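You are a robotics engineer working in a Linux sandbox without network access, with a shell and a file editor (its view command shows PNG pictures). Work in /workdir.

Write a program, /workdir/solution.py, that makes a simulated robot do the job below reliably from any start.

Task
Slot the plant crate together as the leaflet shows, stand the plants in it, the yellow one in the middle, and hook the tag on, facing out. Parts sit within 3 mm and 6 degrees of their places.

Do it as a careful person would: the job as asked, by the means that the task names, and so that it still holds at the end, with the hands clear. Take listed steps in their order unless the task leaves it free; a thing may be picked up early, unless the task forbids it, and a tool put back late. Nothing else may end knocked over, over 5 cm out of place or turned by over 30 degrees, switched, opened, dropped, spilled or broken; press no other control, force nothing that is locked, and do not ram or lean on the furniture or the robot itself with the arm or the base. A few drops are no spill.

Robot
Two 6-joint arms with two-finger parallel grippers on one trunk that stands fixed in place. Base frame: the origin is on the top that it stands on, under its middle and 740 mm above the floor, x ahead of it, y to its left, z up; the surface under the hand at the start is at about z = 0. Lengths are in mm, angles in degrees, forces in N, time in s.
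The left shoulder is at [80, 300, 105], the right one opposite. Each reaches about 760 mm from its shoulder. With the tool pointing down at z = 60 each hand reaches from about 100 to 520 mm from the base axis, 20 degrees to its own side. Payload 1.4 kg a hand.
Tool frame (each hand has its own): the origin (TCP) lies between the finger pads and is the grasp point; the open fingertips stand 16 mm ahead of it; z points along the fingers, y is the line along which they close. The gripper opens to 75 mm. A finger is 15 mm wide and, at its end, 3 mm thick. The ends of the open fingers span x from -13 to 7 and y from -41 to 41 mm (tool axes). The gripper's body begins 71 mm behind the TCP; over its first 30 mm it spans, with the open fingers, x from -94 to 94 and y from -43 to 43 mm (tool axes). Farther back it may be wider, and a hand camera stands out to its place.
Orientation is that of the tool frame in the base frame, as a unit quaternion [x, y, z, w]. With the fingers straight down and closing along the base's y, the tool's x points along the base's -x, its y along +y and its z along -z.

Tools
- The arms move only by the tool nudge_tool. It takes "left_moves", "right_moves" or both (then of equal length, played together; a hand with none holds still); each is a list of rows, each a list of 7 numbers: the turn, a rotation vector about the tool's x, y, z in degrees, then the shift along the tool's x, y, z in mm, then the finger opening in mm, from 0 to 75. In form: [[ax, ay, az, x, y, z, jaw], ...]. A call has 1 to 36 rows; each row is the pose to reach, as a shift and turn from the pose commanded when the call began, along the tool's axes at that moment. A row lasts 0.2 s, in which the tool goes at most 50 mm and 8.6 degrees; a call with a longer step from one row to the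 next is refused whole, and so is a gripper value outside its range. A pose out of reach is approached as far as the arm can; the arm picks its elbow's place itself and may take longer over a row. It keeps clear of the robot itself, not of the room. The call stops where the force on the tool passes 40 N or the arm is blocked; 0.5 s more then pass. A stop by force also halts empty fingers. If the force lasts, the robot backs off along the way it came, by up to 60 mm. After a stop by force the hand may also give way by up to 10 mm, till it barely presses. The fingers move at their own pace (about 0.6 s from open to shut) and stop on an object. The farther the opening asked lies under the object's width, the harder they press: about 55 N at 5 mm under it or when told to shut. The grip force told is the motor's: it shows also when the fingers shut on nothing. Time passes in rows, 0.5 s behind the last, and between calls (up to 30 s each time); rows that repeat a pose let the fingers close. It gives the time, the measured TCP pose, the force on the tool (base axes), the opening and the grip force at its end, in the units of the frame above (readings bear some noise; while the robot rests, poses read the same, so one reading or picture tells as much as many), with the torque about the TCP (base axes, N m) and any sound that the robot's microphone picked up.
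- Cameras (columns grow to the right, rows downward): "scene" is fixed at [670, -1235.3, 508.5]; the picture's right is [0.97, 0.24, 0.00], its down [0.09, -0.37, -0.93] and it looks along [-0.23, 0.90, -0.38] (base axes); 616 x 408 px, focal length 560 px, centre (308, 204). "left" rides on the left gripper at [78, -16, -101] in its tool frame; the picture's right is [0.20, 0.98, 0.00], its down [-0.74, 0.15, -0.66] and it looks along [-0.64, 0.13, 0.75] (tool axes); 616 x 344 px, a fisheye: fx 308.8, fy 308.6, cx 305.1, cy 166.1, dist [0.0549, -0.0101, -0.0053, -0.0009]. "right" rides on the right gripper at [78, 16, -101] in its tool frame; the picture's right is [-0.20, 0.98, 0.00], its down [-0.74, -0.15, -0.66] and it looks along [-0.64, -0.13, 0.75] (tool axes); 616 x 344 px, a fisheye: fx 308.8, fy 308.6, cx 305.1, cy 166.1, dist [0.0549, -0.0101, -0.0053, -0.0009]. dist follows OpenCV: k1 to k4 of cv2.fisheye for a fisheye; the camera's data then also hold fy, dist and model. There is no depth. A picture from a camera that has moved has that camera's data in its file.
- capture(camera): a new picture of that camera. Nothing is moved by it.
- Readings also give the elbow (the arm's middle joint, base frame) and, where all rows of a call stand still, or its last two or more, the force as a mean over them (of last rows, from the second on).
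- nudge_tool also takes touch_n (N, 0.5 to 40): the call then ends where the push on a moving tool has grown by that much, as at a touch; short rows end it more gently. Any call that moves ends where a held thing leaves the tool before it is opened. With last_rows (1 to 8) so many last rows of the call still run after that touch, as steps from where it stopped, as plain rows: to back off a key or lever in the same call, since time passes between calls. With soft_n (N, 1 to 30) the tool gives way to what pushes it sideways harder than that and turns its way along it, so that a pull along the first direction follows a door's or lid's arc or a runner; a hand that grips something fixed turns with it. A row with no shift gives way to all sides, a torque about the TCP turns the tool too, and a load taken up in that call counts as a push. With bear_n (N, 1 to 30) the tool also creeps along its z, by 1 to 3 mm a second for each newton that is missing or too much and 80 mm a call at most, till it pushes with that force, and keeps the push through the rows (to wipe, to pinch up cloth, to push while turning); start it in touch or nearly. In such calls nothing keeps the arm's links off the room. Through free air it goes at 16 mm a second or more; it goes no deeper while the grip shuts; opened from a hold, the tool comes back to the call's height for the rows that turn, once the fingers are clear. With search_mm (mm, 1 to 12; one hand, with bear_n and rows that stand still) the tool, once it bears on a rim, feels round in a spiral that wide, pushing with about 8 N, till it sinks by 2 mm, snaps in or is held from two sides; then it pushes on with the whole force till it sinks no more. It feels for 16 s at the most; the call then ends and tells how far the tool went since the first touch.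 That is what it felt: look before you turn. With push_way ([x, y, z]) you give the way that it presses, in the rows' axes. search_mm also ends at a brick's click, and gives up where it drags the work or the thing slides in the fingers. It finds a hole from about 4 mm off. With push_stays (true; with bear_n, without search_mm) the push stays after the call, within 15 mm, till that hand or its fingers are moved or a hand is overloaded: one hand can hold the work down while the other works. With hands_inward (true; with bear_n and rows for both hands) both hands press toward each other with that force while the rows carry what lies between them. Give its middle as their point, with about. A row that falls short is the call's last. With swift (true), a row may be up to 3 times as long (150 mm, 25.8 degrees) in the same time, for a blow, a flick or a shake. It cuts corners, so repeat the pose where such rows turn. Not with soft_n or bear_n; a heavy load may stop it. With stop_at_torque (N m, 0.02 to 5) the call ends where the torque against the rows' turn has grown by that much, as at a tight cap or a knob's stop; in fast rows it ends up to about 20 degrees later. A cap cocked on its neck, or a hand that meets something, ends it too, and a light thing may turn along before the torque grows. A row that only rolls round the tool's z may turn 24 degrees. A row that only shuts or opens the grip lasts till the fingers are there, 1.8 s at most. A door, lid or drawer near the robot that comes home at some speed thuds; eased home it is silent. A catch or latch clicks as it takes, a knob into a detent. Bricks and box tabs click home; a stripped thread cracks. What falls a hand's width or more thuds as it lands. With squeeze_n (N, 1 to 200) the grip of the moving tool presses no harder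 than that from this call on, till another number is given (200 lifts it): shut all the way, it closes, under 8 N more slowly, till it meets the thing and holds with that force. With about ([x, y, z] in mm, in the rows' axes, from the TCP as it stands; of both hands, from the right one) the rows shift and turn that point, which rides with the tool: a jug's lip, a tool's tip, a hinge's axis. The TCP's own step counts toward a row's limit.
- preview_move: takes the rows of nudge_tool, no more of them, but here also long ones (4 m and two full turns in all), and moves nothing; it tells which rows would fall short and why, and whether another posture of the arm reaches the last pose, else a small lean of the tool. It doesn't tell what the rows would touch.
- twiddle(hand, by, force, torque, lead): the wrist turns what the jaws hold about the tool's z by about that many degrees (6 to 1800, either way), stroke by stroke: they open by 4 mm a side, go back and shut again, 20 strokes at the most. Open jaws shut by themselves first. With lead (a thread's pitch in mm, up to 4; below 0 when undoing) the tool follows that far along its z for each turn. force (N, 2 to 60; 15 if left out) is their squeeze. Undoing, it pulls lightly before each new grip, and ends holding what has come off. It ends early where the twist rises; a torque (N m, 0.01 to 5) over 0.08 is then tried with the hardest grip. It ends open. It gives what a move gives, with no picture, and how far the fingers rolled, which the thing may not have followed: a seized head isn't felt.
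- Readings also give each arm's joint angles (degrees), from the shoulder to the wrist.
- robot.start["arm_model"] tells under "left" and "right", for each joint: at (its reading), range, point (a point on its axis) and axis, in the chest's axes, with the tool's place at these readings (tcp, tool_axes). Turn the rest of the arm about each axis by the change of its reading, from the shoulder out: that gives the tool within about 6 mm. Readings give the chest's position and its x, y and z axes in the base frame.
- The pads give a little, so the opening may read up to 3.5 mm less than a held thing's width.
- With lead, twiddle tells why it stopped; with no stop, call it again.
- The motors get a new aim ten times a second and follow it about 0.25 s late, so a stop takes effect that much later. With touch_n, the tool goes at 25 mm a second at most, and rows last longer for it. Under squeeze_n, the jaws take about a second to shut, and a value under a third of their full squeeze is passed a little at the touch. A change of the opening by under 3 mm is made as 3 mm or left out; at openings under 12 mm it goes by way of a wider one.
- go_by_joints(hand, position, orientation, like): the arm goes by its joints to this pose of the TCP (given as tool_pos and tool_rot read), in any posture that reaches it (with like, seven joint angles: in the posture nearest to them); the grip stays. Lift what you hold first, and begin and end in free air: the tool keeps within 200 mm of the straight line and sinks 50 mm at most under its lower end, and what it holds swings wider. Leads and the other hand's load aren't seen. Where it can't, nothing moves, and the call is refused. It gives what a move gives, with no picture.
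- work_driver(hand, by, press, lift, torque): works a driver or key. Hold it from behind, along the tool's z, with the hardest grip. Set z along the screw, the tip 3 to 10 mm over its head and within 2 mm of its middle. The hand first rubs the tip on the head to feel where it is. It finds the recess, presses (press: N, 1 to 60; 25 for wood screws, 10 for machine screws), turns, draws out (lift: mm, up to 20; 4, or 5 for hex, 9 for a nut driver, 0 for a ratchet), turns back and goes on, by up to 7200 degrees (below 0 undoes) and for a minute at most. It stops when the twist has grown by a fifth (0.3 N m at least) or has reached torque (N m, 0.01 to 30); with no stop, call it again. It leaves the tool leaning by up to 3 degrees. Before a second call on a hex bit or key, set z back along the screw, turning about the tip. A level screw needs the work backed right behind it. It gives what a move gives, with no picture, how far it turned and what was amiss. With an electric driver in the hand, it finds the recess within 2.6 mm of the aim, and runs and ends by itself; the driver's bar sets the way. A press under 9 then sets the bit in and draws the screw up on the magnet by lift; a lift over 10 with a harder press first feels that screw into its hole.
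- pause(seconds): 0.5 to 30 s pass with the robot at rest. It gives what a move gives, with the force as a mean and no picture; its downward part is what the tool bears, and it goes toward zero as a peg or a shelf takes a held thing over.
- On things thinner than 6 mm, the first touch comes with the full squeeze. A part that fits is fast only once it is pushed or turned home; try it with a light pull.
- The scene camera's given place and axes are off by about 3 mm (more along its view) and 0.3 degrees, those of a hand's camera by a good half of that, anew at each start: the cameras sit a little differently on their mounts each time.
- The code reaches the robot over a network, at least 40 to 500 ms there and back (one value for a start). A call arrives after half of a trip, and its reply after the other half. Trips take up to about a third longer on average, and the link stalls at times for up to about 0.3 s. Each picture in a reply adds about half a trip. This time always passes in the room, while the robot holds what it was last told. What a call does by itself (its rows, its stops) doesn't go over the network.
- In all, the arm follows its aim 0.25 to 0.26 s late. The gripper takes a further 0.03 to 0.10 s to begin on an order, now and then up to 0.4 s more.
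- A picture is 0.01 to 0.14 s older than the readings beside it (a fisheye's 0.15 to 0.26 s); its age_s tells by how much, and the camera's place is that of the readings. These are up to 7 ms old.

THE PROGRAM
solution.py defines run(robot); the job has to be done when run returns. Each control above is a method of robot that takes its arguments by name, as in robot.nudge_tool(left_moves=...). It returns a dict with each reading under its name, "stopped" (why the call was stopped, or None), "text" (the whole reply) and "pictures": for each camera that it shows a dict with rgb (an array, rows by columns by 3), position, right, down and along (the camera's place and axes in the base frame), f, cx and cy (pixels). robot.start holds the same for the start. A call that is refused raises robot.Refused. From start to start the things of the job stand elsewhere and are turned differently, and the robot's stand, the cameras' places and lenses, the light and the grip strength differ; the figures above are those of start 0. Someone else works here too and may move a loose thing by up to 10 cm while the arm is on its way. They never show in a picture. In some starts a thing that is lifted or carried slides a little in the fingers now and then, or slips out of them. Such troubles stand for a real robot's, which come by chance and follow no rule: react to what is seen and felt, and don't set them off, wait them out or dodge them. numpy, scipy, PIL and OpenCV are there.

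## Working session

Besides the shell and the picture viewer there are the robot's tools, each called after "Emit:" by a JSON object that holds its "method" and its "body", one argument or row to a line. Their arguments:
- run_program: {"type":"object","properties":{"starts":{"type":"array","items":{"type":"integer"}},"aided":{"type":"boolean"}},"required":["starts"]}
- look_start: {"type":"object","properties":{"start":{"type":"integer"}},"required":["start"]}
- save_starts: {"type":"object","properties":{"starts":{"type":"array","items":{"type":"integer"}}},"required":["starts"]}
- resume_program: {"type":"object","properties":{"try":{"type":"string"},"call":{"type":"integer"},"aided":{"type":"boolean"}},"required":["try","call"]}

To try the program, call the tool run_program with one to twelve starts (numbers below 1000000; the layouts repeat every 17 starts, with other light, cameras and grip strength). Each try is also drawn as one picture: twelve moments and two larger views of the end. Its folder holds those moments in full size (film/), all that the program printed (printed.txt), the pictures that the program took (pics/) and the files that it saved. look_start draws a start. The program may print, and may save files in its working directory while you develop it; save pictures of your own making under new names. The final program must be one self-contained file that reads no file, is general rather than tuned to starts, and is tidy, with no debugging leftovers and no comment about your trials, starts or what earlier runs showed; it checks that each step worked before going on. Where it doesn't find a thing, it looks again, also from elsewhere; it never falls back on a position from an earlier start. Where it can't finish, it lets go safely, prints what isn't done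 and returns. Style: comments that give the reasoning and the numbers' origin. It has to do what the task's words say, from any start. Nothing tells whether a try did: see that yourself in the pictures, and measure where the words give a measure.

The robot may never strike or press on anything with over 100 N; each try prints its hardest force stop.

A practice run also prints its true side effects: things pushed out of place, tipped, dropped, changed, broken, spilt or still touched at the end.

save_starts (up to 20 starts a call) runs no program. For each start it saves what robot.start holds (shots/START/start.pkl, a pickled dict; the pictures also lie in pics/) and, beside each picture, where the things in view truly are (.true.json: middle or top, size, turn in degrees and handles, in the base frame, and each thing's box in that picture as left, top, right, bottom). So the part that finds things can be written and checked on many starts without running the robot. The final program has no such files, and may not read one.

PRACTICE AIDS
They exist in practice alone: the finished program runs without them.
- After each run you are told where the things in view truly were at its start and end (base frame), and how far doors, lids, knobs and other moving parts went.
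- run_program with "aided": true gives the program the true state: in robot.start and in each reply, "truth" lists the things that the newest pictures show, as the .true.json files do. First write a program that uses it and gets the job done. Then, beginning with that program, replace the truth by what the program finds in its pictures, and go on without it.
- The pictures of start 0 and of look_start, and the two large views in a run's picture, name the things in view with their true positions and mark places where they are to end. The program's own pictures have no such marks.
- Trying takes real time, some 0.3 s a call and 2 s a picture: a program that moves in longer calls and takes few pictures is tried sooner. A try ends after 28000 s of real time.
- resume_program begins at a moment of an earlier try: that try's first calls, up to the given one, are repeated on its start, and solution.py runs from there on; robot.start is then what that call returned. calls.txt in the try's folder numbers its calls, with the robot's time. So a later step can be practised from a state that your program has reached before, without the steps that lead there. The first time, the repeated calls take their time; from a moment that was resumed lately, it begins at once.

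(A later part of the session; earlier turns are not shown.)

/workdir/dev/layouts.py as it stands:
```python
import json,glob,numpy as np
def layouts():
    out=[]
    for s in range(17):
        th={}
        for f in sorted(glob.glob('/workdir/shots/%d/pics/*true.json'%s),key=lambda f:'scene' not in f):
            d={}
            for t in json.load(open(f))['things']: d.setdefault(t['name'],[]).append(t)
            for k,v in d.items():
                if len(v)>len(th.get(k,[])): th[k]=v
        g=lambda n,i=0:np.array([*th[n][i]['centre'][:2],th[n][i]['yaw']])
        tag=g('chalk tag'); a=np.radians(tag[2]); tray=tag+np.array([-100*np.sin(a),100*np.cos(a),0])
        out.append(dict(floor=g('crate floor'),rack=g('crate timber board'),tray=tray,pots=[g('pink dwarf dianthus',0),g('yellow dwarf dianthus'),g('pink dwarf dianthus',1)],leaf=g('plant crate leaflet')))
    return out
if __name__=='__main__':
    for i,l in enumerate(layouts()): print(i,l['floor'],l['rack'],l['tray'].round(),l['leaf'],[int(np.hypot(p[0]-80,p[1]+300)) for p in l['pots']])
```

```bash
cd /workdir && wc -l src/*.py dev/crate.py && cat src/e_job.py
```

```text
   387 src/a_shapes.py
   263 src/b_vision.py
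   378 src/c_arm.py
   200 src/d_search.py
   827 src/e_job.py
  2055 dev/crate.py
  4110 total

# ---------------------------------------------------------------- the job

GLIMPSE = 25  # edge samples that will do where a place is already known closely
SEATED = (1, 1, 1, 1, 1, 2.5)  # how far a piece that went home may be from its place


class Seat:
    """A place in the crate, and the piece that has been fitted there."""

    def __init__(self, kind, at, after=(), blossom=None):
        self.kind, self.at, self.after, self.blossom, self.piece = kind, at, after, blossom, None
        self.hover = 80 - at[2, 3] if kind is POT else kind.rims[0] + 7  # a pot has to pass the posts

    def home(self):
        """Where the piece belongs on the floor, given how the pieces that bear it really stand."""
        if self.kind in (LONG, END):
            a, b = (seat.piece.at for seat in self.after)
            ends = []
            for post, other in (a, b), (b, a):
                bottoms = apply(post, [(5.9, GROOVE_OFFSET, POST_HEIGHT), (GROOVE_OFFSET, 5.9, POST_HEIGHT)])
                ends.append(bottoms[norm(bottoms - other[:3, 3], axis=1).argmin()])
            dx, dy, _ = ends[0] - ends[1]
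            return flat(*np.mean(ends, 0)[:2], np.degrees(np.arctan2(dy, dx)), FLOOR_TOP)
        if self.kind is TAG:
            top = apply(self.after[0].piece.at, [(0, 0, SLAT_HEIGHT)])[0]
            return flat(0, top[1], 0, top[2])
        return self.at


def crate_seats():
    """In the leaflet's order; the crate's front is its -y side."""
    posts = [Seat(POST, flat(x, y, yaw, FLOOR_TOP)) for x, y, yaw in MORTISES]
    longs = [Seat(LONG, flat(0, y, 0, FLOOR_TOP), after) for y, after in ((47.5, posts[::2]), (-47.5, posts[1::2]))]
    ends = [Seat(END, flat(x, 0, 90, FLOOR_TOP), after) for x, after in ((114.5, posts[:2]), (-114.5, posts[2:]))]
    # The near hole is the tightest for the hand, so it gets the nearest plant, which is held most steeply.
    pots = [Seat(POT, flat(x, 0, 0, POT_HOLE_BOTTOM), blossom=pink if x else yellow) for x in POT_HOLES]
    return posts + longs + ends + pots + [Seat(TAG, flat(0, -47.5, 0, FLOOR_TOP + SLAT_HEIGHT), longs[1:])]


class Job:
    # Survey rings: radius, height and tilt of the hand.  The first shows nearly all within reach.
    RINGS = (250, 180, 13), (180, 150, 0), (330, 200, 22)

    def __init__(self, robot):
        def pieces(kind, places):
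            return [Piece(kind.shape, at, kind) for at in places]

        kit = [('crate floor', [Piece(floor_shape())]),
               ('timber board', [Piece(rack_shape())] + pieces(POST, POST_SOCKETS)
                + pieces(LONG, LONG_HOLDERS) + pieces(END, END_HOLDERS)),
               ('plant board', [Piece(tray_shape())] + pieces(TAG, [TAG_ON_STAND]))]
        kit += [(name + ' plant', pieces(POT, [np.eye(4)])) for name in ('pink', 'yellow', 'other pink')]
        kit += [('loose part', []) for _ in POST_SOCKETS]
        self.things = [Thing(name, slice(Belief.THINGS + 3 * i, Belief.THINGS + 3 * i + 3), parts)
                       for i, (name, parts) in enumerate(kit)]
        (self.floor, self.rack, self.tray), self.plants, self.spares = self.things[:3], self.things[3:6], self.things[6:]
        self.blossom = {plant.pieces[0]: b for plant, b in zip(self.plants, (pink, yellow, pink))}
        self.seats = crate_seats()
        self.hand = Hand(robot, len(self.things))
        self.arm, self.belief = self.hand.arm, self.hand.belief
        self.held = self.grip = self.goal = None  # the piece in the fingers, how it is held, and its seat
        self.gripped = 0.  # the opening at which it was taken
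        self.origin = None  # the thing that it stood on, and its place there
        self.lost = None  # a piece that has fallen, the point where that was noticed, and its origin
        self.rng = np.random.default_rng(0)

    # ------------------------------------------------------------ the map

    def bodies(self):
        return [(p, self.belief.place(t) @ p.at) for t in self.things if t.known for p in t.pieces]

    def space(self, *without):
        return Space(self.hand, self.bodies(), without)

    def in_the_way(self, camera, pieces):
        """All else that may hide the pieces, in that camera's frame."""
        bodies = self.bodies() + ([(self.held, self.belief.tool() @ self.belief.in_hand())] if self.held else [])
        return [(p.shape, inv(camera) @ T) for p, T in bodies if p not in pieces]

    def hand_skin(self, opening):
        if not self.held:
            return skin(opening)
        load = self.held.shape.skin()
        return skin(self.grip.width, np.c_[apply(self.belief.in_hand(), load[:, :3]), load[:, 3]])

    # ------------------------------------------------------------ moving

    def aimed(self):
        return self.arm.forward(self.hand.command + self.belief.offset)

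    def route(self, start, end, opening, ground=0.):
        return self.space().route(start, end, self.hand_skin(opening), self.rng, ground)

    def travel(self, T, opening=None, height=CRUISE):
        """Up to cruising height and over to the point of it that is nearest to T."""
        hand = self.hand
        opening = hand.jaw if opening is None else opening
        space, points = self.space(), self.hand_skin(max(opening, hand.jaw))
        first, last = (hand.joints(space.above(P, points, height)) for P in (self.aimed(), T))
        if norm(first - hand.command) > .5:
            hand.play(hand.rows(self.route(hand.command, first, hand.jaw), 20))
        hand.play(hand.rows(self.route(first, last, opening, height - 18)), None if self.held else opening)

    def move(self, T):
        self.hand.play(self.hand.rows(self.route(self.hand.command, self.hand.joints(T), self.hand.jaw), 20))

    def approach(self, T, away):
        """From cruising height, or from near by, to T along the line from T + away."""
        start = self.hand.joints(shifted(T, away))
        self.hand.ease(T, away, self.route(self.hand.command, start, self.hand.jaw)[:-1])

    # ------------------------------------------------------------ looking

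    def match(self, view, pieces, where, least, doubts):
        """Whether the picture shows the pieces at where(x), or None if too little of them is in view.

        Each of the doubts lets more of the state give way.  They are tried in turn till the
        outline fits well, and a bolder one has to fit clearly better to be believed.
        """
        belief, best = self.belief, None
        others = self.in_the_way(belief.camera(), pieces)
        for rank, doubt in enumerate(doubts):
            for slot, spread in doubt:
                belief.loosen(slot, spread)
            prior = belief.expect(where)
            match = track(view, pieces, prior[0], prior[2], others, self.rng)
            if match.seen < least and not rank:
                return None
            score = match.share - .07 * rank - .003 * match.surprise
            if match.seen >= least and self.credible(view, match, pieces[0], others) and (not best or score > best[0]):
                best = score, belief.P.copy(), prior, match
            if best and best[0] > .8 - .07 * rank:
                break
        if best:
            _, belief.P, prior, match = best
            belief.update(*prior, match)
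            for piece, at in zip(pieces, match.places):
                piece.at = at
        return bool(best)

    def credible(self, view, match, piece, others):
        if piece.kind is POT and piece is not self.held:  # the pots are all alike
            if (blooms(view, match.T @ piece.at, self.blossom[piece]) is False
                    or any(shape is POT.shape and norm((T - match.T)[:3, 3]) < 40 for shape, T in others)):
                return False
        # A board that is off by one socket still has over half of its many edges in place.
        return match.share > (.68 if match.seen > 300 else .58) and match.surprise < 35

    def see(self, view, thing, least=None):
        """A loose thing creeps when it is touched; at second thought, it or the arm's errors have jumped."""
        doubts = [[(thing.slot, (.5, .5, .15))], [(thing.slot, (4, 4, 1.2)), (Belief.OFFSET, (0, *5 * [.4]))]]
        return self.match(view, thing.pieces, lambda x: self.belief.place(thing, x), least or thing.ample, doubts)

    def see_held(self, view):
        """The pads fix a flat part sideways; between them it can slide by a centimetre and swing a little.

        Where it is not found, the doubt stays in the filter, and the next picture is searched more widely.
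        """
        rock = .5 if self.held.kind is POT else .03
        doubts = [[(Belief.GRIP, spread)] for spread in (
            (.5, rock / 2, .5, rock, .5, rock), (3, .1, 3, .7, 3, .5), (6, .1, 9, .7, 4, .5))]
        return self.match(view, [self.held], lambda x: self.belief.tool(x) @ self.belief.in_hand(x), GLIMPSE, doubts)

    def look(self):
        view = self.hand.look()
        if self.held:
            if not self.holds():
                raise Retry('a %s has slipped' % self.held.kind.name)
            self.see_held(view)
        return view

    def look_at(self, point):
        """A picture that has the point just over the fingertips, taken from well above the work."""
        ways = np.array(list(itertools.product(range(0, 45, 5), range(230, 500, 30))))
        poses = np.array([aim(point, self.arm.bearing(point), tilt) @ pose(position=-far * SIGHT - CAMERA[:3, 3])
                          for tilt, far in ways])
        opening = self.hand.jaw if self.held else 75
        points = self.hand_skin(opening)
        cost = (self.space().cost(poses, points) + ways @ (.1, .1)
                + np.maximum(CRUISE + 25 - lowest(poses, points), 0))
        self.travel(poses[cost.argmin()], opening)
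        return self.look()

    def observe(self, thing):
        """Take a picture and bring the held part and the thing up to date."""
        view = self.look()
        if self.see(view, thing, GLIMPSE) is False:
            raise Moved(thing)
        return view

    def inspect(self, thing, piece):
        """Look over the thing before reaching in: from near by, the camera sees little of it."""
        view = self.look_at((self.belief.place(thing) @ piece.at)[:3, 3] * (1, 1, 0) + 30 * UP)
        if not self.see(view, thing, GLIMPSE if thing in self.spares else None):
            raise Moved(thing)
        self.see_neighbours(view, thing)
        return view

    def see_neighbours(self, view, thing):
        """What the hand has to pass on its way to the thing."""
        if thing in self.spares:
            neighbours = self.rack, self.floor, self.tray
        else:
            neighbours = () if thing in (self.rack, self.floor) else (self.tray, *self.plants)
        for other in neighbours:
            if other.pieces and other is not thing:
                self.see(view, other)

    def refit(self, view, piece, spread, thing=None):
        """Measure how one piece sits in the crate: whether it was found, or None if it hardly shows."""
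        camera = self.belief.camera()
        frame = inv(camera) @ self.belief.place(thing or self.floor)
        match = track(view, [Piece(piece.shape)], frame @ piece.at, np.diag(np.square(spread)),
                      self.in_the_way(camera, [piece]), self.rng)
        if match.seen >= 20 and match.share >= .55:
            piece.at = inv(frame) @ match.T
            return True
        if piece.kind is POT:  # the slats hide the pot, but not its flowers
            return blooms(view, frame @ piece.at, self.blossom[piece])
        return None if match.seen < 30 else False

    def find_grooves(self, view, thing, post):
        """A post that has been on its side may be a quarter turn off on the map."""
        camera = self.belief.camera()
        frame, others = inv(camera) @ self.belief.place(thing), self.in_the_way(camera, [post])
        post.settle(max((post.at @ yaw for yaw in yaws(90)), key=lambda at: track(
            view, [Piece(post.shape)], frame @ at, np.eye(6), others, self.rng).evidence))

    def sweep(self, ring, bearings):
        """Pictures from along a ring round the arm's base, with the joint readings of each."""
        radius, height, tilt = ring
        poses = [aim(self.arm.around(b, radius, height), b, tilt) for b in bearings]
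        self.travel(poses[0], 75)
        shots = []
        for T in poses:
            self.hand.play(self.hand.rows([self.hand.joints(T)]))
            shots.append((self.hand.look(), self.belief.q))
        return shots

    def cameras(self, shots):
        mount = CAMERA @ twist(self.belief.x[Belief.MOUNT])
        return [(view, self.arm.forward(q + self.belief.offset) @ mount) for view, q in shots]

    def locate(self, thing, shots, centre, reach):
        """Search the pictures for the thing, and put it on the map if its outline fits somewhere."""
        shots, best = self.cameras(shots), (0, None, None)
        # The pots are all alike, and so are the two boards: the places of the others are left out.
        if thing in self.plants:
            taken = [(T[:3, 3], 45) for p, T in self.bodies() if p.kind is POT and p not in thing.pieces]
            guesses = Plan(shots, centre, reach, taken).plants(self.blossom[thing.pieces[0]])
        else:
            taken = [(T[:3, 3], 150) for p, T in self.bodies() if not p.kind and p not in thing.pieces]
            guesses = Plan(shots, centre, reach, taken).outlines(thing.pieces)
        spread = np.diag(np.square([12, 12, 2, .6, .6, 2]))
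        for guess in guesses:
            z = self.ground_at(guess[:2]) if thing in self.plants else 0.
            place = flat(*guess, z)
            sights = [(view, camera, inv(camera) @ place, self.in_the_way(camera, thing.pieces))
                      for view, camera in shots]
            sights.sort(key=lambda s: -Samples(s[0], posed(thing.pieces, s[2]), s[3]).weight.sum() / norm(s[2][:3, 3]))
            for view, camera, expected, others in sights[:2]:
                match = track(view, thing.pieces, expected, spread, others, self.rng)
                if match.seen > thing.ample and match.share > max(.6, best[0]):
                    best = match.share, camera @ match.T, z
        if best[0]:
            _, T, thing.z = best
            yaw = yaw_of(T)
            if thing is self.floor:  # the same both ways round: its front is the side the kit is laid out to
                front = yaw_of(self.belief.place(self.floor if thing.known else self.rack))
                if len(thing.pieces) < 12:
                    yaw = front + (yaw - front + 90) % 180 - 90
            # At this low angle, a degree of doubt in the camera's pitch is 3 % of the distance.
            out = (T[:3, 3] - self.arm.base) * (1, 1, 0)
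            self.belief.reset(thing.slot, (*T[:2, 3], yaw), (.015 * norm(out), .015 * norm(out), 2))
< truncated lines 284-529 >
...cost, turns = min(((seat, *self.rate_seat(seat, grasp, 0)) for seat in seats),
                                key=lambda r: r[1][0] - 20 * (r[0] is self.goal))
        if np.isinf(cost[0]) and kind is TAG:  # it would not stand to be taken anew
            raise GiveUp('the tag cannot be brought to its place')
        if np.isinf(cost[0]) or kind is POT and cost[0] > CRAMPED and grasp[0, 2, 2] > -.8:
            return self.set_down()
        height = self.insert(seat, turns[0])
        seat.piece = piece
        piece.settle(seat.home() @ turns[0])
        self.floor.pieces.append(piece)
        self.let_go()
        if not self.refit(self.observe(self.floor), piece, SEATED) or height > 2.5:
            self.confirm(self.inspect(self.floor, piece), piece, height > 2.5 and kind is not POT)

    def confirm(self, view, piece, doubtful=False):
        """A piece of the crate that is seen out of its place has to be taken again."""
        if not doubtful and self.refit(view, piece, SEATED) is not False:
            return
        found = self.refit(view, piece, (3, 3, 15, 4, 4, 6))
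        error = untwist(inv(piece.rest) @ piece.at)
        if found and norm(error[:3]) < 3 and norm(error[3:]) < 6:  # the task's tolerances
            return
        for seat in self.seats:
            if seat.piece is piece:
                seat.piece = None
        piece.settle(piece.at)
        if not found:
            self.floor.pieces.remove(piece)
            self.lost = piece, (self.belief.place(self.floor) @ piece.at)[:3, 3], (self.floor, piece.at)
        raise Retry('a %s is not in its place' % piece.kind.name)

    def insert(self, seat, turned):
        """Peck at the rim, lightly, till the part goes in; then press it home.

        Sliding about on the rim would only rock the posts.  So after each miss the hand
        rises, corrects what the picture showed, and comes down again.
        """
        kind, hand, belief = seat.kind, self.hand, self.belief
        foot = flat(z=kind.foot)

        def tool_for(x, y, yaw, height):
            return belief.place(self.floor) @ seat.home() @ turned @ flat(x, y, yaw, height) @ inv(belief.in_hand())

        def measure():
            """x, y, yaw and height of the part's foot against its home."""
            self.observe(self.floor)
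            E = inv(belief.place(self.floor) @ seat.home() @ turned @ foot) @ belief.tool() @ belief.in_hand() @ foot
            return np.array([E[0, 3], E[1, 3], yaw_of(E), E[2, 3]])

        def margin(error):
            """Positive where the part would go in."""
            across = np.abs(error[..., 1]) + kind.play[2] * np.abs(np.radians(error[..., 2]))
            return np.minimum(kind.play[0] - np.abs(error[..., 0]), kind.play[1] - across)

        # What the camera may have got wrong, weighted by how well it explains the misses so far.
        # A fifth of the guesses are far out, for when an outline has caught a wrong edge.
        biases = self.rng.normal(size=(750, 3)) * kind.doubt * np.repeat((1, 3), (600, 150))[:, None]
        odds = np.ones(len(biases))

        def chances(error):
            return np.clip(.5 + margin(error[..., None, :3] + biases), 0, 1)

        def descend(error):
            for rim in kind.rims:
                hand.slide(-(error[3] - rim + 6) * UP, 2)
                error = measure()
                if error[3] > rim - 3:
                    break
            return error

        entry, hover = kind.rims[0], seat.hover
        self.travel(tool_for(0, 0, 0, hover + 14))
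        measure()
        for _ in range(3):
            self.approach(tool_for(0, 0, 0, hover), 14 * UP)
            error = measure()
            hand.learn(belief.tool())
            if kind is not POT or margin(error) > -2.5:
                break
        wish, patience = np.zeros(3), 0
        for count in range(24):
            hand.ease(tool_for(*wish, entry + 3.5), (hover - entry + 7) * UP)
            before = measure()
            hand.learn(belief.tool(), max(1 / (count + 1.4), .35))  # a running mean
            patience += 1
            if chances(before) @ odds < (.8 - .1 * patience) * (chances(wish) @ odds):
                continue
            error = descend(before)
            if error[3] < kind.rims[-1] - 3:
                break
            odds *= 1 - .85 * chances(before)
            wish, patience = -biases[(chances(-biases) @ odds).argmax()], 0
        else:
            raise Retry('the %s does not go in' % kind.name)
        # The arm gives about 0.6 N for each mm that the command lies beyond the seat.  Where it is
        # blocked it slides off sideways, so the push ends there: the part drops the last bit by itself.
        for beyond in (2,) if kind is POT else (3, 6, 6, 6):
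            hand.slide(-(error[3] + beyond) * UP, 6)
            error = measure()
            if error[3] < 1.5 or norm(error[:2]) > 4:
                break
        if error[3] > 8:
            raise Retry('the %s does not go home' % kind.name)
        return max(error[3], 0)

    def spot(self, T, space, air):
        """The held part's pose T let down to the ground, if that is even there and it has that much air."""
        load = self.held.shape.skin()
        grounds = {self.ground_at(point[:2]) for point in apply(T, load[:, :3])}
        place = shifted(T, (max(grounds) - lowest(T, load)) * UP)
        if len(grounds) == 1 and space.gaps(shifted(place, 25 * UP), load).min() > air:
            return place

    def free_place(self, attitude, radii, sides):
        """The best free place for the held part in that attitude, turned by one of sides from the arm's bearing."""
        kind, grip, space, grasp = self.held.kind, self.grip, self.space(), inv(self.belief.in_hand())
        # The table is only sure to be there between the arm's base and the kit.
        right = min(map(self.arm.bearing, apply(self.belief.place(self.tray), self.tray.pieces[0].shape.points)))
        best = HOPELESS, None
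        for bearing, radius, side in itertools.product(np.arange(right - 8, 20, 8), radii, sides):
            place = self.spot(flat(*self.arm.around(bearing, radius, 0)[:2], bearing + side) @ attitude, space, 22)
            if place is None:
                continue
            cost, turns = self.rate(grip, place, grasp[None], space, grip.opening, 30 * UP)
            cost = cost[0] + norm(place[:3, 3] - self.belief.tool()[:3, 3]) / 50
            if attitude[2, 2] < .7 and cost < best[0]:
                again = FALLEN[kind].rescue
                cost += self.rate(again, place, again.grasps[again.costs < DETOUR], space, again.opening, 30 * UP)[0].min()
            if cost < best[0]:
                best = cost, place @ turns[0]
        return best[1]

    def set_down(self):
        """Stand the held part on a free spot, where it can be taken again from above.

        If it is held too flat for that, lay it crosswise near the base: there the wrist leans far both ways.
        """
        kind, belief, grasp = self.held.kind, self.belief, inv(self.belief.in_hand())
        upright = flat(yaw=np.degrees(np.arctan2(grasp[0, 1], grasp[1, 1])))  # the fingers close along y
        options = [(upright, range(330, 500, 30), (0,)), (upright, (240, 280, 320), (-90, 90))]
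        if kind in FALLEN:
            lying = LAID if kind in (LONG, END) else pose(turn([0, -90 * np.sign(grasp[2, 0]), 0])) @ upright
            options.append((lying, (240, 280, 320, 360), (-90, -60, 60, 90)))
        for option in options:
            place = self.free_place(*option)
            if place is not None:
                break
        else:
            raise GiveUp('there is no room to set the %s down' % kind.name)
        self.travel(shifted(place, 25 * UP) @ grasp)
        self.see(self.look(), self.tray)
        self.approach(shifted(place, -5 * UP) @ inv(belief.in_hand()), 30 * UP)
        self.release(place)

    def perch(self):
        """Lay a slat that is held by its edges on top of a post: there the fingers can get under it."""
        belief, piece, faces = self.belief, self.held, FALLEN[self.held.kind].direct
        floor, space, grasp = belief.place(self.floor), self.space(), inv(belief.in_hand())[None]
        onward = np.min([self.rate_seat(seat, faces.grasps)[0] for seat in self.open_seats(piece.kind)], 0)
        options = []
        for post, yaw in itertools.product(self.floor.of(POST), yaws(15)):
            at = post.at @ yaw @ flat(y=-6, z=POST_HEIGHT + 3) @ LAID  # its middle stays 6 mm inside the post's top
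            cost, turns = self.rate(self.grip, floor @ at, grasp, space, self.grip.release, 30 * UP)
            again = self.rate(faces, floor @ at, faces.grasps, space, faces.opening, 25 * UP, faces.lean)[0]
            options.append((cost[0] + (again + faces.costs + onward).min(), at, turns[0]))
        cost, at, turned = min(options, key=lambda option: option[0])
        if cost > HOPELESS:
            raise GiveUp('there is no room to take the %s by its faces' % piece.kind.name)

        def tool_for(height):
            return shifted(belief.place(self.floor) @ at @ turned, height * UP) @ inv(belief.in_hand())

        self.travel(tool_for(25))
        self.observe(self.floor)
        self.approach(tool_for(5), 20 * UP)
        self.observe(self.floor)
        self.hand.learn(belief.tool())
        self.approach(tool_for(-3), 20 * UP)
        piece.settle(at)
        self.floor.pieces.append(piece)
        self.let_go()
        self.confirm(self.inspect(self.floor, piece), piece)
        piece.settle(piece.at)

    def vacant(self, piece):
        """The thing that stands for the piece on the map while it is on its own."""
        if piece.kind is POT:
            return self.plants[list(self.blossom).index(piece)]
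        return next(thing for thing in self.spares if not thing.pieces)

    def release(self, place):
        """Let go of the held part, which stays by itself about at that place."""
        T = self.belief.tool() @ self.belief.in_hand()
        self.enter(self.vacant(self.held), self.held, pose(place[:3, :3], (*T[:2, 3], place[2, 3])))
        self.let_go()

    def save_plant(self):
        """The pot has slid down and hangs by its flowers: stand it up, right here if there is room."""
        belief = self.belief
        belief.grasp = inv(belief.tool()) @ shifted(belief.tool() @ belief.in_hand(), -22 * UP)
        belief.reset(Belief.GRIP, 0, (6, 2, 6, 3, 6, 3))
        self.gripped = self.hand.width
        self.look()
        T = belief.tool() @ belief.in_hand()
        place = self.spot(flat(*T[:2, 3], yaw_of(T)), self.space(), 4)
        if place is None:
            return self.set_down()
        self.hand.slide((place[2, 3] - T[2, 3] - 2) * UP, 4)
        self.release(place)

    def recover(self):
        """Put the lost piece back on the map: it may have dropped into its holder again."""
        piece, point, (thing, at) = self.lost
        piece.settle(at)
        if thing.pieces and piece.kind is not POT:
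            view = self.look_at((self.belief.place(thing) @ at)[:3, 3] * (1, 1, 0) + 30 * UP)
            if not self.see(view, thing):
                raise Moved(thing)
            if self.refit(view, piece, (8, 1, .5, 2, .5, 1), thing):
                piece.settle(at @ flat(x=(inv(at) @ piece.at)[0, 3]))
                thing.pieces.append(piece)
                self.lost = None
                return
        if piece.kind not in FALLEN:
            raise GiveUp('the %s has fallen where it cannot be taken by its hook' % piece.kind.name)
        thing, self.lost = self.vacant(piece), None
        self.enter(thing, piece, flat(*point[:2], 0, self.ground_at(point[:2])))
        raise Moved(thing)

    def withdraw(self):
        """Out of whatever the hand is in, the way it came."""
        T = self.belief.tool()
        if self.held:
            self.hand.set_jaw(0)  # if the part has slipped, the fingers may still be closing
        if self.held and not self.holds():
            if self.held.kind is POT and self.hand.width > 25:
                return self.save_plant()
            self.lost, self.held = (self.held, (T @ self.belief.in_hand())[:3, 3], self.origin), None
        low = lowest(T, self.hand_skin(self.hand.jaw)[-len(self.held.shape.skin()) if self.held else 0:])
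        if low < 80:
            self.hand.relax()
            self.hand.slide((85 - low) * UP if self.held else -45 * T[:3, 2])

    # ------------------------------------------------------------ the whole

    def step(self):
        """Fit the next part in the leaflet's order."""
        kind = self.held.kind if self.held else next(seat.kind for seat in self.seats if not seat.piece)
        if not self.held:
            sources = self.sources(kind)
            for thing, piece in sources:
                if thing in self.spares:
                    view = self.inspect(thing, piece)
                    if kind is POST:
                        self.find_grooves(view, thing, piece)
            if kind in (POT, TAG):
                self.inspect(*sources[0])
            *pick, self.goal = self.choose(kind)
            self.take(*pick)
        self.put()

    def do(self):
        self.survey()
        attempts, missing = collections.Counter(), None
        while True:
            done = sum(bool(seat.piece) for seat in self.seats)
            attempts[done] += 1
            if attempts[done] > 14:
                raise GiveUp('too many attempts at one part')
            try:
                if missing:
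                    self.find_again(missing)
                    missing = None
                if self.lost:
                    self.recover()
                if done == len(self.seats):
                    view = self.inspect(self.floor, self.floor.pieces[0])
                    for seat in self.seats:
                        self.confirm(view, seat.piece)
                    return
                self.step()
            except Retry as why:
                print('Trying again:', why)
                missing = why.thing if isinstance(why, Moved) else missing
                with contextlib.suppress(Retry):  # then the way up to cruising height has to do
                    self.withdraw()

    def leave(self):
        """Set down what is still held, and take the hand away from the work."""
        with contextlib.suppress(Retry, GiveUp):
            if self.held:
                self.withdraw()
            if self.held:
                self.set_down()
        with contextlib.suppress(Retry):
            self.travel(aim(self.arm.around(-30, 250, 180), -30, 13), self.hand.jaw if self.held else 75)


def run(robot):
    job = Job(robot)
    try:
        job.do()
        print('The crate is built, planted and tagged.')
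    except (GiveUp, Retry) as why:
        left = [seat.kind.name for seat in job.seats if not seat.piece]
        print('Stopped: %s.  Not done: %s.' % (why, ', '.join(left) or 'the last check'))
    job.leave()
```

```bash
cd /workdir && cat dev/dry.py && cat dev/build.sh && cat dev/wrapper.py
```

```text
"""kinematic dry run on made-up layouts: perfect arm, perfect sight.  python3 dev/dry.py first last"""
import sys,pickle,time,traceback; sys.path.insert(0,'/workdir/dev')
import crate as C, numpy as np
from layouts import layouts
from scipy.spatial.transform import Rotation
np.set_printoptions(precision=1,suppress=True,linewidth=200)
LAY=layouts()
START=pickle.load(open('/workdir/shots/0/start.pkl','rb'))
class Fake:
    class Refused(Exception): pass
    def __init__(s):
        s.start=START; s.arm=C.Arm(START); s.q=s.arm.at.copy(); s.w=75.; s.want=None; s.worst=(99,); s.room=99; s.J=None; s.phase=''
    def reply(s,text=''):
        T=s.arm.forward(s.q); a=np.insert(s.q,2,0)
        return {'right_tool_rot':Rotation.from_matrix(T[:3,:3]).as_quat(),'right_tool_pos':T[:3,3],'right_joint angles':a,'right_width':s.w,'stopped':None,'text':text}
    def nudge_tool(s,right_moves,**k):
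        rows=np.array(right_moves); T0=s.arm.forward(s.q); Ts=T0@C.twist(np.c_[rows[:,3:6],rows[:,:3]]); J=s.J
        st=C.untwist(C.inv(np.vstack([[T0],Ts[:-1]]))@Ts)
        if C.norm(st[:,:3],axis=1).max()>50 or C.norm(st[:,3:],axis=1).max()>8.6: raise s.Refused('step')
        qs=[]
        for T in Ts:
            q=s.arm.inverse(T,s.q)
            if np.isnan(q).any() or (q<s.arm.range[:,0]).any() or (q>s.arm.range[:,1]).any(): return s.reply('out of reach')
            s.q=q; qs.append(q)
        s.w=s.want-1 if rows[-1,6]==0 else rows[-1,6]
        if s.phase=='travel':
            g=J.space().gaps(s.arm.forward(np.array(qs)+J.belief.offset),J.hand_skin(s.w))
            if g.min()<s.worst[0]: s.worst=(round(float(g.min()),1),s.kind,int(g.min(0).argmin()),bool(J.held))
        return s.reply()
def box(c,l,w): return C.apply(C.flat(*c),np.c_[C.rectangle(0,0,l,w),np.zeros(4)])[:,:2]
def apart(a,b):
    best=-1e9
    for P,Q in (a,b),(b,a):
        for i in range(4):
            n=C.unit(np.array([P[(i+1)%4,1]-P[i,1],P[i,0]-P[(i+1)%4,0]])); best=max(best,((Q-P[i])@n).min())
    return best
def make(seed):
    r=np.random.default_rng(seed); b=LAY[seed%17]
    if seed<17: return b['floor'],b['rack'],b['tray'],b['pots'],r
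    sh=np.r_[(18,58),0]*(r.random()<.25)
    rel=[(C.inv(C.flat(*b['tray']))@(*p[:2],0,1)) for p in b['pots']]
    while 1:
        f=sh+(420,-295,-44)+r.uniform(-1,1,3)*(52,52,28); k=sh+(227,-67,-46)+r.uniform(-1,1,3)*(16,20,10); t=sh+(659,-496,-41)+r.uniform(-1,1,3)*(21,24,23)
        F,K,T=box(f,252,118),box(k,240,300),box(t,240,300); pots=[C.flat(*t)@p for p in rel]
        if min(apart(F,K),apart(F,T))>8 and max(np.hypot(p[0]-80,p[1]+300) for p in pots)<690: return f,k,t,pots,r
def dry(seed,trouble=None):
    f,k,t,pots,r=make(seed); R=Fake(); J=R.J=C.Job(R); B=J.belief; notes=[]; costs=[]
    B.x[B.OFFSET]=r.normal(size=6)*(.2,.4,.4,1.5,1.2,1.8)
    for th,p in zip(J.things,(f,k,t,*[(p[0],p[1],0) for p in pots])): B.x[th.slot]=p; th.known=True
    for th in J.plants: th.z=8.
    def see(view,thing,least=None):
        B.x[B.OFFSET]+=r.normal(size=6)*(0,.03,.03,.05,.05,.05); return True
    J.survey=lambda:None; J.hand.look=lambda:None; J.see=see; J.see_held=lambda v:True; J.refit=lambda *a:True; J.find_grooves=lambda *a:None
    take,travel,set_down,insert=J.take,J.travel,J.set_down,J.insert
    def tk(thing,piece,grip,turned,grasp):
        R.want=grip.width; R.kind=piece.kind.name; take(thing,piece,grip,turned,grasp)
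        B.x[B.GRIP]+=r.normal(size=6)*(1,0,1.5,0,1,0)+(r.random()<.15)*np.array([2,0,5,0,-2,0])
    def tv(*a):
        R.phase='travel'
        try: travel(*a)
        finally: R.phase=''
    def ins(seat,turned):
        costs.append((round(float(J.rate_seat(seat,C.inv(B.in_hand())[None])[0][0])),seat.kind.name)); return insert(seat,turned)
    J.take,J.travel,J.insert=tk,tv,ins; R.kind=''; J.set_down=lambda:(notes.append('stage'),set_down())
    C.print=lambda *a:notes.append(' '.join(map(str,a[1:]))+'@'+R.kind)
    if trouble: trouble(J,R,r,notes)
    t0=time.process_time()
    try: J.do(); res='ok'
    except (C.GiveUp,C.Retry) as why: res='FAIL %s'%why
    except Exception: res='CRASH '+traceback.format_exc()
    print(seed,res,'floor',np.round(f),'worst travel',R.worst,'put',max(costs,default=None),list(dict.fromkeys(notes)),len(notes),'cpu %.0f'%(time.process_time()-t0),flush=True)
    return J
if __name__=='__main__':
    for s in range(int(sys.argv[1]),int(sys.argv[2])): dry(s)
cd /workdir; cat src/a_shapes.py src/b_vision.py src/c_arm.py src/d_search.py src/e_job.py > dev/crate.py
import sys; sys.path.insert(0,'/workdir/dev')
from harness import run
```

```bash
cd /workdir && sed -n 225,535p src/e_job.py
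```

```text
        camera = self.belief.camera()
        frame, others = inv(camera) @ self.belief.place(thing), self.in_the_way(camera, [post])
        post.settle(max((post.at @ yaw for yaw in yaws(90)), key=lambda at: track(
            view, [Piece(post.shape)], frame @ at, np.eye(6), others, self.rng).evidence))

    def sweep(self, ring, bearings):
        """Pictures from along a ring round the arm's base, with the joint readings of each."""
        radius, height, tilt = ring
        poses = [aim(self.arm.around(b, radius, height), b, tilt) for b in bearings]
        self.travel(poses[0], 75)
        shots = []
        for T in poses:
            self.hand.play(self.hand.rows([self.hand.joints(T)]))
            shots.append((self.hand.look(), self.belief.q))
        return shots

    def cameras(self, shots):
        mount = CAMERA @ twist(self.belief.x[Belief.MOUNT])
        return [(view, self.arm.forward(q + self.belief.offset) @ mount) for view, q in shots]

    def locate(self, thing, shots, centre, reach):
        """Search the pictures for the thing, and put it on the map if its outline fits somewhere."""
        shots, best = self.cameras(shots), (0, None, None)
        # The pots are all alike, and so are the two boards: the places of the others are left out.
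        if thing in self.plants:
            taken = [(T[:3, 3], 45) for p, T in self.bodies() if p.kind is POT and p not in thing.pieces]
            guesses = Plan(shots, centre, reach, taken).plants(self.blossom[thing.pieces[0]])
        else:
            taken = [(T[:3, 3], 150) for p, T in self.bodies() if not p.kind and p not in thing.pieces]
            guesses = Plan(shots, centre, reach, taken).outlines(thing.pieces)
        spread = np.diag(np.square([12, 12, 2, .6, .6, 2]))
        for guess in guesses:
            z = self.ground_at(guess[:2]) if thing in self.plants else 0.
            place = flat(*guess, z)
            sights = [(view, camera, inv(camera) @ place, self.in_the_way(camera, thing.pieces))
                      for view, camera in shots]
            sights.sort(key=lambda s: -Samples(s[0], posed(thing.pieces, s[2]), s[3]).weight.sum() / norm(s[2][:3, 3]))
            for view, camera, expected, others in sights[:2]:
                match = track(view, thing.pieces, expected, spread, others, self.rng)
                if match.seen > thing.ample and match.share > max(.6, best[0]):
                    best = match.share, camera @ match.T, z
        if best[0]:
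            _, T, thing.z = best
            yaw = yaw_of(T)
            if thing is self.floor:  # the same both ways round: its front is the side the kit is laid out to
                front = yaw_of(self.belief.place(self.floor if thing.known else self.rack))
                if len(thing.pieces) < 12:
                    yaw = front + (yaw - front + 90) % 180 - 90
            # At this low angle, a degree of doubt in the camera's pitch is 3 % of the distance.
            out = (T[:3, 3] - self.arm.base) * (1, 1, 0)
            self.belief.reset(thing.slot, (*T[:2, 3], yaw), (.015 * norm(out), .015 * norm(out), 2))
            self.belief.P[thing.slot, thing.slot] += np.outer(.03 * out, .03 * out)
            thing.known = True
        return bool(best[0])

    def locate_lying(self, thing, shots, centre, reach):
        """The same for a part that has fallen over: every way of lying is tried on each patch of its colour."""
        piece = thing.pieces[0]
        fallen, bare, shots = FALLEN[piece.kind], [Piece(piece.shape)], self.cameras(shots)
        parts = [(p.shape, T) for p, T in self.bodies() if p.kind and p is not piece]
        plan = Plan([(view.without([(s, inv(camera) @ T) for s, T in parts]), camera) for view, camera in shots],
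                    centre, reach)
        ways = [shifted(way, BOARD_TOP * UP) for way in fallen.attitudes]

        def clearness(shot, T):
            view, camera = shot
            samples = Samples(view, [(piece.shape, inv(camera) @ T)], self.in_the_way(camera, [piece]))
            return samples.weight.sum() / norm((camera - T)[:3, 3])

        def fitted(shot, T, spread):
            view, camera = shot
            match = track(view, bare, inv(camera) @ T, spread, self.in_the_way(camera, [piece]), self.rng)
            return match, camera @ match.T

        for patch in plan.patches(fallen.colour or self.blossom[piece], *fallen.patch):
            if self.space(piece).beyond(patch[:3, 3]) > 25:  # the leaflet shows such parts too
                continue
            shots.sort(key=lambda shot: -clearness(shot, patch @ ways[-1]))
            fits = [fitted(shots[0], patch @ way, np.diag(np.square([7, 7, 7, 9, 9, 8]))) for way in ways]
            fits.sort(key=lambda f: -f[0].evidence)
            # A second picture, from elsewhere, settles the distance and throws out chance matches.
            pairs = [(match, *fitted(shots[1], T, match.covariance + np.diag(np.square([2, 2, 2, 1, 1, 1]))))
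                     for match, T in fits[:5]]
            first, second, T = max(pairs, key=lambda p: p[0].evidence + p[1].evidence)
            if min(first.share, second.share) > .72 and min(first.seen, second.seen) > 30:
                self.enter(thing, piece, T)
                return True
        return False

    def enter(self, thing, piece, T):
        """Put a part that is on its own on the map."""
        self.belief.reset(thing.slot, (*T[:2, 3], 0), (4, 4, 2))
        thing.z, thing.known, thing.pieces = T[2, 3], True, [piece]
        piece.settle(pose(T[:3, :3]))

    def ground_at(self, xy):
        local = np.abs(inv(self.belief.place(self.tray)) @ (*xy, 0, 1))
        return BOARD_TOP if self.tray.known and local[0] < 120 and local[1] < 150 else 0.

    def survey(self):
        bearings = np.arange(-60, 61, 15.)
        shots = self.sweep(self.RINGS[0], bearings)
        for ring in self.RINGS[1:]:
            bearings = bearings[::-1]
            shots += self.sweep(ring, bearings)
            if not self.rack.known:
                level_camera(self.belief, shots)
            for thing in self.rack, self.floor, self.tray, *self.plants:
                if not thing.known and (thing is self.rack or self.rack.known):
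                    self.locate(thing, shots, self.arm.around(0, 350, 0), 520)
            if all(thing.known for thing in self.things if thing.pieces):
                return
        raise GiveUp('not found: ' + ', '.join(t.name for t in self.things if t.pieces and not t.known))

    def find_again(self, thing):
        """It may have been moved, or have fallen over: look from above, then from farther and farther round."""
        centre = self.belief.place(thing)[:3, 3] * (1, 1, 0)
        view = self.look_at(centre + 30 * UP)
        self.belief.loosen(thing.slot, (20, 20, 0) if thing in self.plants else (6, 6, 2))
        if thing in self.spares:  # it may have rolled or tipped, which following it would not show
            self.see_neighbours(view, thing)
        elif self.see(view, thing):
            return
        if thing is self.floor and self.match(view, thing.pieces[:1], lambda x: self.belief.place(thing, x), 60, [[]]):
            for piece in thing.pieces[1:]:  # the floor has stayed, so something on it may not have
                self.confirm(view, piece)
        shots, piece = [(view, self.belief.q)], thing.pieces[0]

        def found(reach):
            if piece.kind is POT:
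                piece.settle(np.eye(4))
            return (thing not in self.spares and self.locate(thing, shots, centre, reach)
                    or piece.kind in FALLEN and self.locate_lying(thing, shots, centre, reach))

        bearing = self.arm.bearing(centre)
        for side in -1, 1:
            shots.append((self.look_at(centre + turn([0, 0, bearing]) @ (-50, 70 * side, 30)), self.belief.q))
        if found(200):
            return
        rings = sorted(self.RINGS, key=lambda ring: abs(ring[0] + 120 - norm(centre - self.arm.base)))
        for ring, span in zip(rings, (15, 30, 60)):
            shots += self.sweep(ring, np.unique(np.clip(bearing + np.arange(-span, span + 1, 15), -75, 65)))
            if found(320 + 3 * span):
                return
        raise GiveUp('the %s cannot be found' % thing.name)

    # ------------------------------------------------------------ choosing grasps

    def rate(self, grip, place, grasps, space, opening, lift, lean=0.):
        """Cost of each grasp on a part at that place, and the turn of the part that gives it."""
        rolls = np.unique([-lean, 0, lean])
        turns = np.array([T @ pose(turn([roll, 0, 0])) for T in grip.turns for roll in rolls])
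        T = backed(place @ turns[:, None] @ grasps, grip.brush)
        cost = (space.cost(T, skin(opening)) + .5 * space.cost(backed(T, grip.run_in), skin(opening))
                + .5 * space.cost(shifted(T, lift), skin(grip.width)) + np.tile(abs(rolls), len(grip.turns))[:, None])
        return cost.min(0), turns[cost.argmin(0)]

    def rate_seat(self, seat, grasps, spare=8.):
        """The spare height is for the part sliding down in the fingers."""
        grip = seat.kind.grip
        return self.rate(grip, self.belief.place(self.floor) @ seat.home(), grasps, self.space(),
                         grip.release, (seat.hover + 14 + spare) * UP)

    def rate_take(self, thing, piece, grip, space):
        lean = 0. if thing is self.floor and not piece.lies else grip.lean
        cost, turns = self.rate(grip, self.belief.place(thing) @ piece.at, grip.grasps, space, grip.opening,
                                self.way_out(thing, piece), lean)
        return cost + grip.costs, turns

    def way_out(self, thing, piece):
        """Up out of the holder; where that is free, also inward, as the arm reaches higher there."""
        kind, place = piece.kind, self.belief.place(thing) @ piece.at
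        if thing is self.floor and not piece.lies:
            return (kind.rims[0] + 12) * UP
        inward = unit((self.arm.base - place[:3, 3]) * (1, 1, 0))
        free = {POT: 12 * inward, TAG: 22 * (inward @ place[:3, 0]) * place[:3, 0]}
        return kind.lift * UP + free.get(kind, 0)

    def open_seats(self, kind, piece=None):
        return [s for s in self.seats if s.kind is kind and not s.piece and all(a.piece for a in s.after)
                and (piece is None or s.blossom is self.blossom.get(piece))]

    def sources(self, kind):
        """The pieces still to be fitted, each with the thing it is on, nearest first."""
        fitted = [s.piece for s in self.seats]
        return sorted(((t, p) for t in self.things for p in t.of(kind) if p not in fitted),
                      key=lambda s: norm((self.belief.place(s[0]) @ s[1].at)[:3, 3] - self.arm.base))

    def choose(self, kind):
        """The next piece, with the thing it is on, its grip, its turn, its grasp and its seat, if it can go there."""
        sources, takes, cleared = [], [], self.space(*(piece for _, piece in self.sources(kind)))
        for thing, piece in self.sources(kind):
            grip = FALLEN[kind].direct if piece.lies else kind.grip
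            take = self.rate_take(thing, piece, grip, self.space(piece))
            if take[0].min() < HOPELESS or not (piece.lies or thing in self.spares):
                sources.append((thing, piece, grip))
                takes.append(take)
                continue
            rescue = FALLEN[kind].rescue
            cost, turns = self.rate_take(thing, piece, rescue, self.space(piece))
            if cost.min() < HOPELESS:
                return thing, piece, rescue, turns[cost.argmin()], rescue.grasps[cost.argmin()], None
            # Go on with the others only if that frees it; else they might be fitted on top of it.
            if min(self.rate_take(thing, piece, way, cleared)[0].min() for way in (grip, rescue)) > HOPELESS:
                sources = []
                break
        if not sources:
            raise GiveUp('the fingers cannot get at a fallen %s' % kind.name)
        seats = self.open_seats(kind)
        puts = {grip: np.array([self.rate_seat(seat, grip.grasps)[0] for seat in seats])
                for grip in {grip for _, _, grip in sources}}

        def pick(i, j, cost):
            best = cost.argmin()
            return (*sources[i], takes[i][1][best], sources[i][2].grasps[best], seats[j])

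        if kind is POT:
            # One that is too far for a grasp that also suits the crate is taken anyhow, and set down nearer.
            for j, i in itertools.product(range(len(seats)), range(len(sources))):
                cost = takes[i][0] + np.minimum(puts[POT.grip][j], 2 * CRAMPED)
                if seats[j].blossom is self.blossom[sources[i][1]] and cost.min() < HOPELESS:
                    return pick(i, j, cost)
            raise GiveUp('no plant is within reach')
        # Each of the others must keep a seat that it can be taken to once its neighbours are gone.
        # One that is out of its holder goes first, as it is easily knocked over.
        later = np.minimum([(self.rate_take(*source, cleared)[0] + puts[source[2]]).min(1) for source in sources], 1000)
        now = [take[0] + puts[grip] - HOPELESS * (thing is not self.rack)
               for (thing, _, grip), take in zip(sources, takes)]
        total, i, j = min((now[i][j].min() + later[range(len(sources)), order].sum() - later[i, j], i, j)
                          for order in itertools.permutations(range(len(seats)), len(sources))
                          for i, j in enumerate(order))
        if np.isinf(total):
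            raise GiveUp('no grasp takes a %s to its place' % kind.name)
        return pick(i, j, now[i][j])

    # ------------------------------------------------------------ taking and putting

    def holds(self):
        return abs(self.hand.width - self.gripped) < 3

    def take(self, thing, piece, grip, turned, grasp):
        kind, hand, belief = piece.kind, self.hand, self.belief

        def target():
            return belief.place(thing) @ piece.at @ turned @ grasp

        # A plant or the tag is far out and at the picture's edge from up here, so it is looked at once more lower down.
        far = kind in (POT, TAG)
        self.travel(backed(target(), grip.run_in + 25 * far), grip.opening, OVER_PLANTS if far else CRUISE)
        for _ in range(1 + far):
            before = target()
            self.observe(thing)
            if norm((target() - before)[:3, 3]) > 30:
                raise Retry('the %s is not where it seemed' % thing.name)
            self.move(backed(target(), grip.run_in))
        lift = self.way_out(thing, piece)
        hand.straight(target(), 5)
        self.observe(thing)
        if norm((target() - belief.tool())[:3, 3]) > 12:
            hand.balk(target(), 'the hand is not at the %s' % kind.name)
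        # Shutting shakes the joints free of their friction, and the arm then settles on its command.
        hand.straight(target())
        hand.set_jaw(0, squeeze_n=grip.squeeze)
        hand.set_jaw(0)
        if abs(hand.width - grip.width + 1) > 3.5:  # the pads give by about a millimetre
            hand.set_jaw(grip.opening)
            hand.slide(-grip.run_in * belief.tool()[:3, 2])
            hand.shunned.append(target())
            raise Moved(thing)
        # The pads square the part up; along them it sits as far off as the hand was.
        miss = untwist(inv(target()) @ belief.tool())
        belief.grasp, self.held, self.grip, self.gripped = inv(grasp), piece, grip, hand.width
        belief.reset(Belief.GRIP, (-miss[0], 0, -miss[2], 0, -miss[4], 0), (1.5, .15, 1.5, .25, 1, .25))
        self.origin = thing, piece.rest
        thing.pieces.remove(piece)
        piece.settle(np.eye(4))
        belief.loosen(thing.slot, (2, 2, .5))
        hand.slide(lift)
        self.look()

    def let_go(self):
        """Open and draw back; the held part has to be on the map by now."""
        self.held = None
        self.hand.relax()
        self.hand.set_jaw(self.grip.release, squeeze_n=200)
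        self.hand.slide(-self.grip.run_in * self.belief.tool()[:3, 2])

    def put(self):
        piece, kind = self.held, self.held.kind
        seats = self.open_seats(kind, piece)
        if not seats or not self.goal and kind not in (LONG, END):
            return self.set_down()
        self.inspect(self.floor, self.floor.pieces[0])
        if not self.goal:
            return self.perch()
        grasp = inv(self.belief.in_hand())[None]
        seat, cost, turns = min(((seat, *self.rate_seat(seat, grasp, 0)) for seat in seats),
                                key=lambda r: r[1][0] - 20 * (r[0] is self.goal))
        if np.isinf(cost[0]) and kind is TAG:  # it would not stand to be taken anew
            raise GiveUp('the tag cannot be brought to its place')
        if np.isinf(cost[0]) or kind is POT and cost[0] > CRAMPED and grasp[0, 2, 2] > -.8:
            return self.set_down()
        height = self.insert(seat, turns[0])
        seat.piece = piece
        piece.settle(seat.home() @ turns[0])
        self.floor.pieces.append(piece)
        self.let_go()
        if not self.refit(self.observe(self.floor), piece, SEATED) or height > 2.5:
            self.confirm(self.inspect(self.floor, piece), piece, height > 2.5 and kind is not POT)

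    def confirm(self, view, piece, doubtful=False):
```

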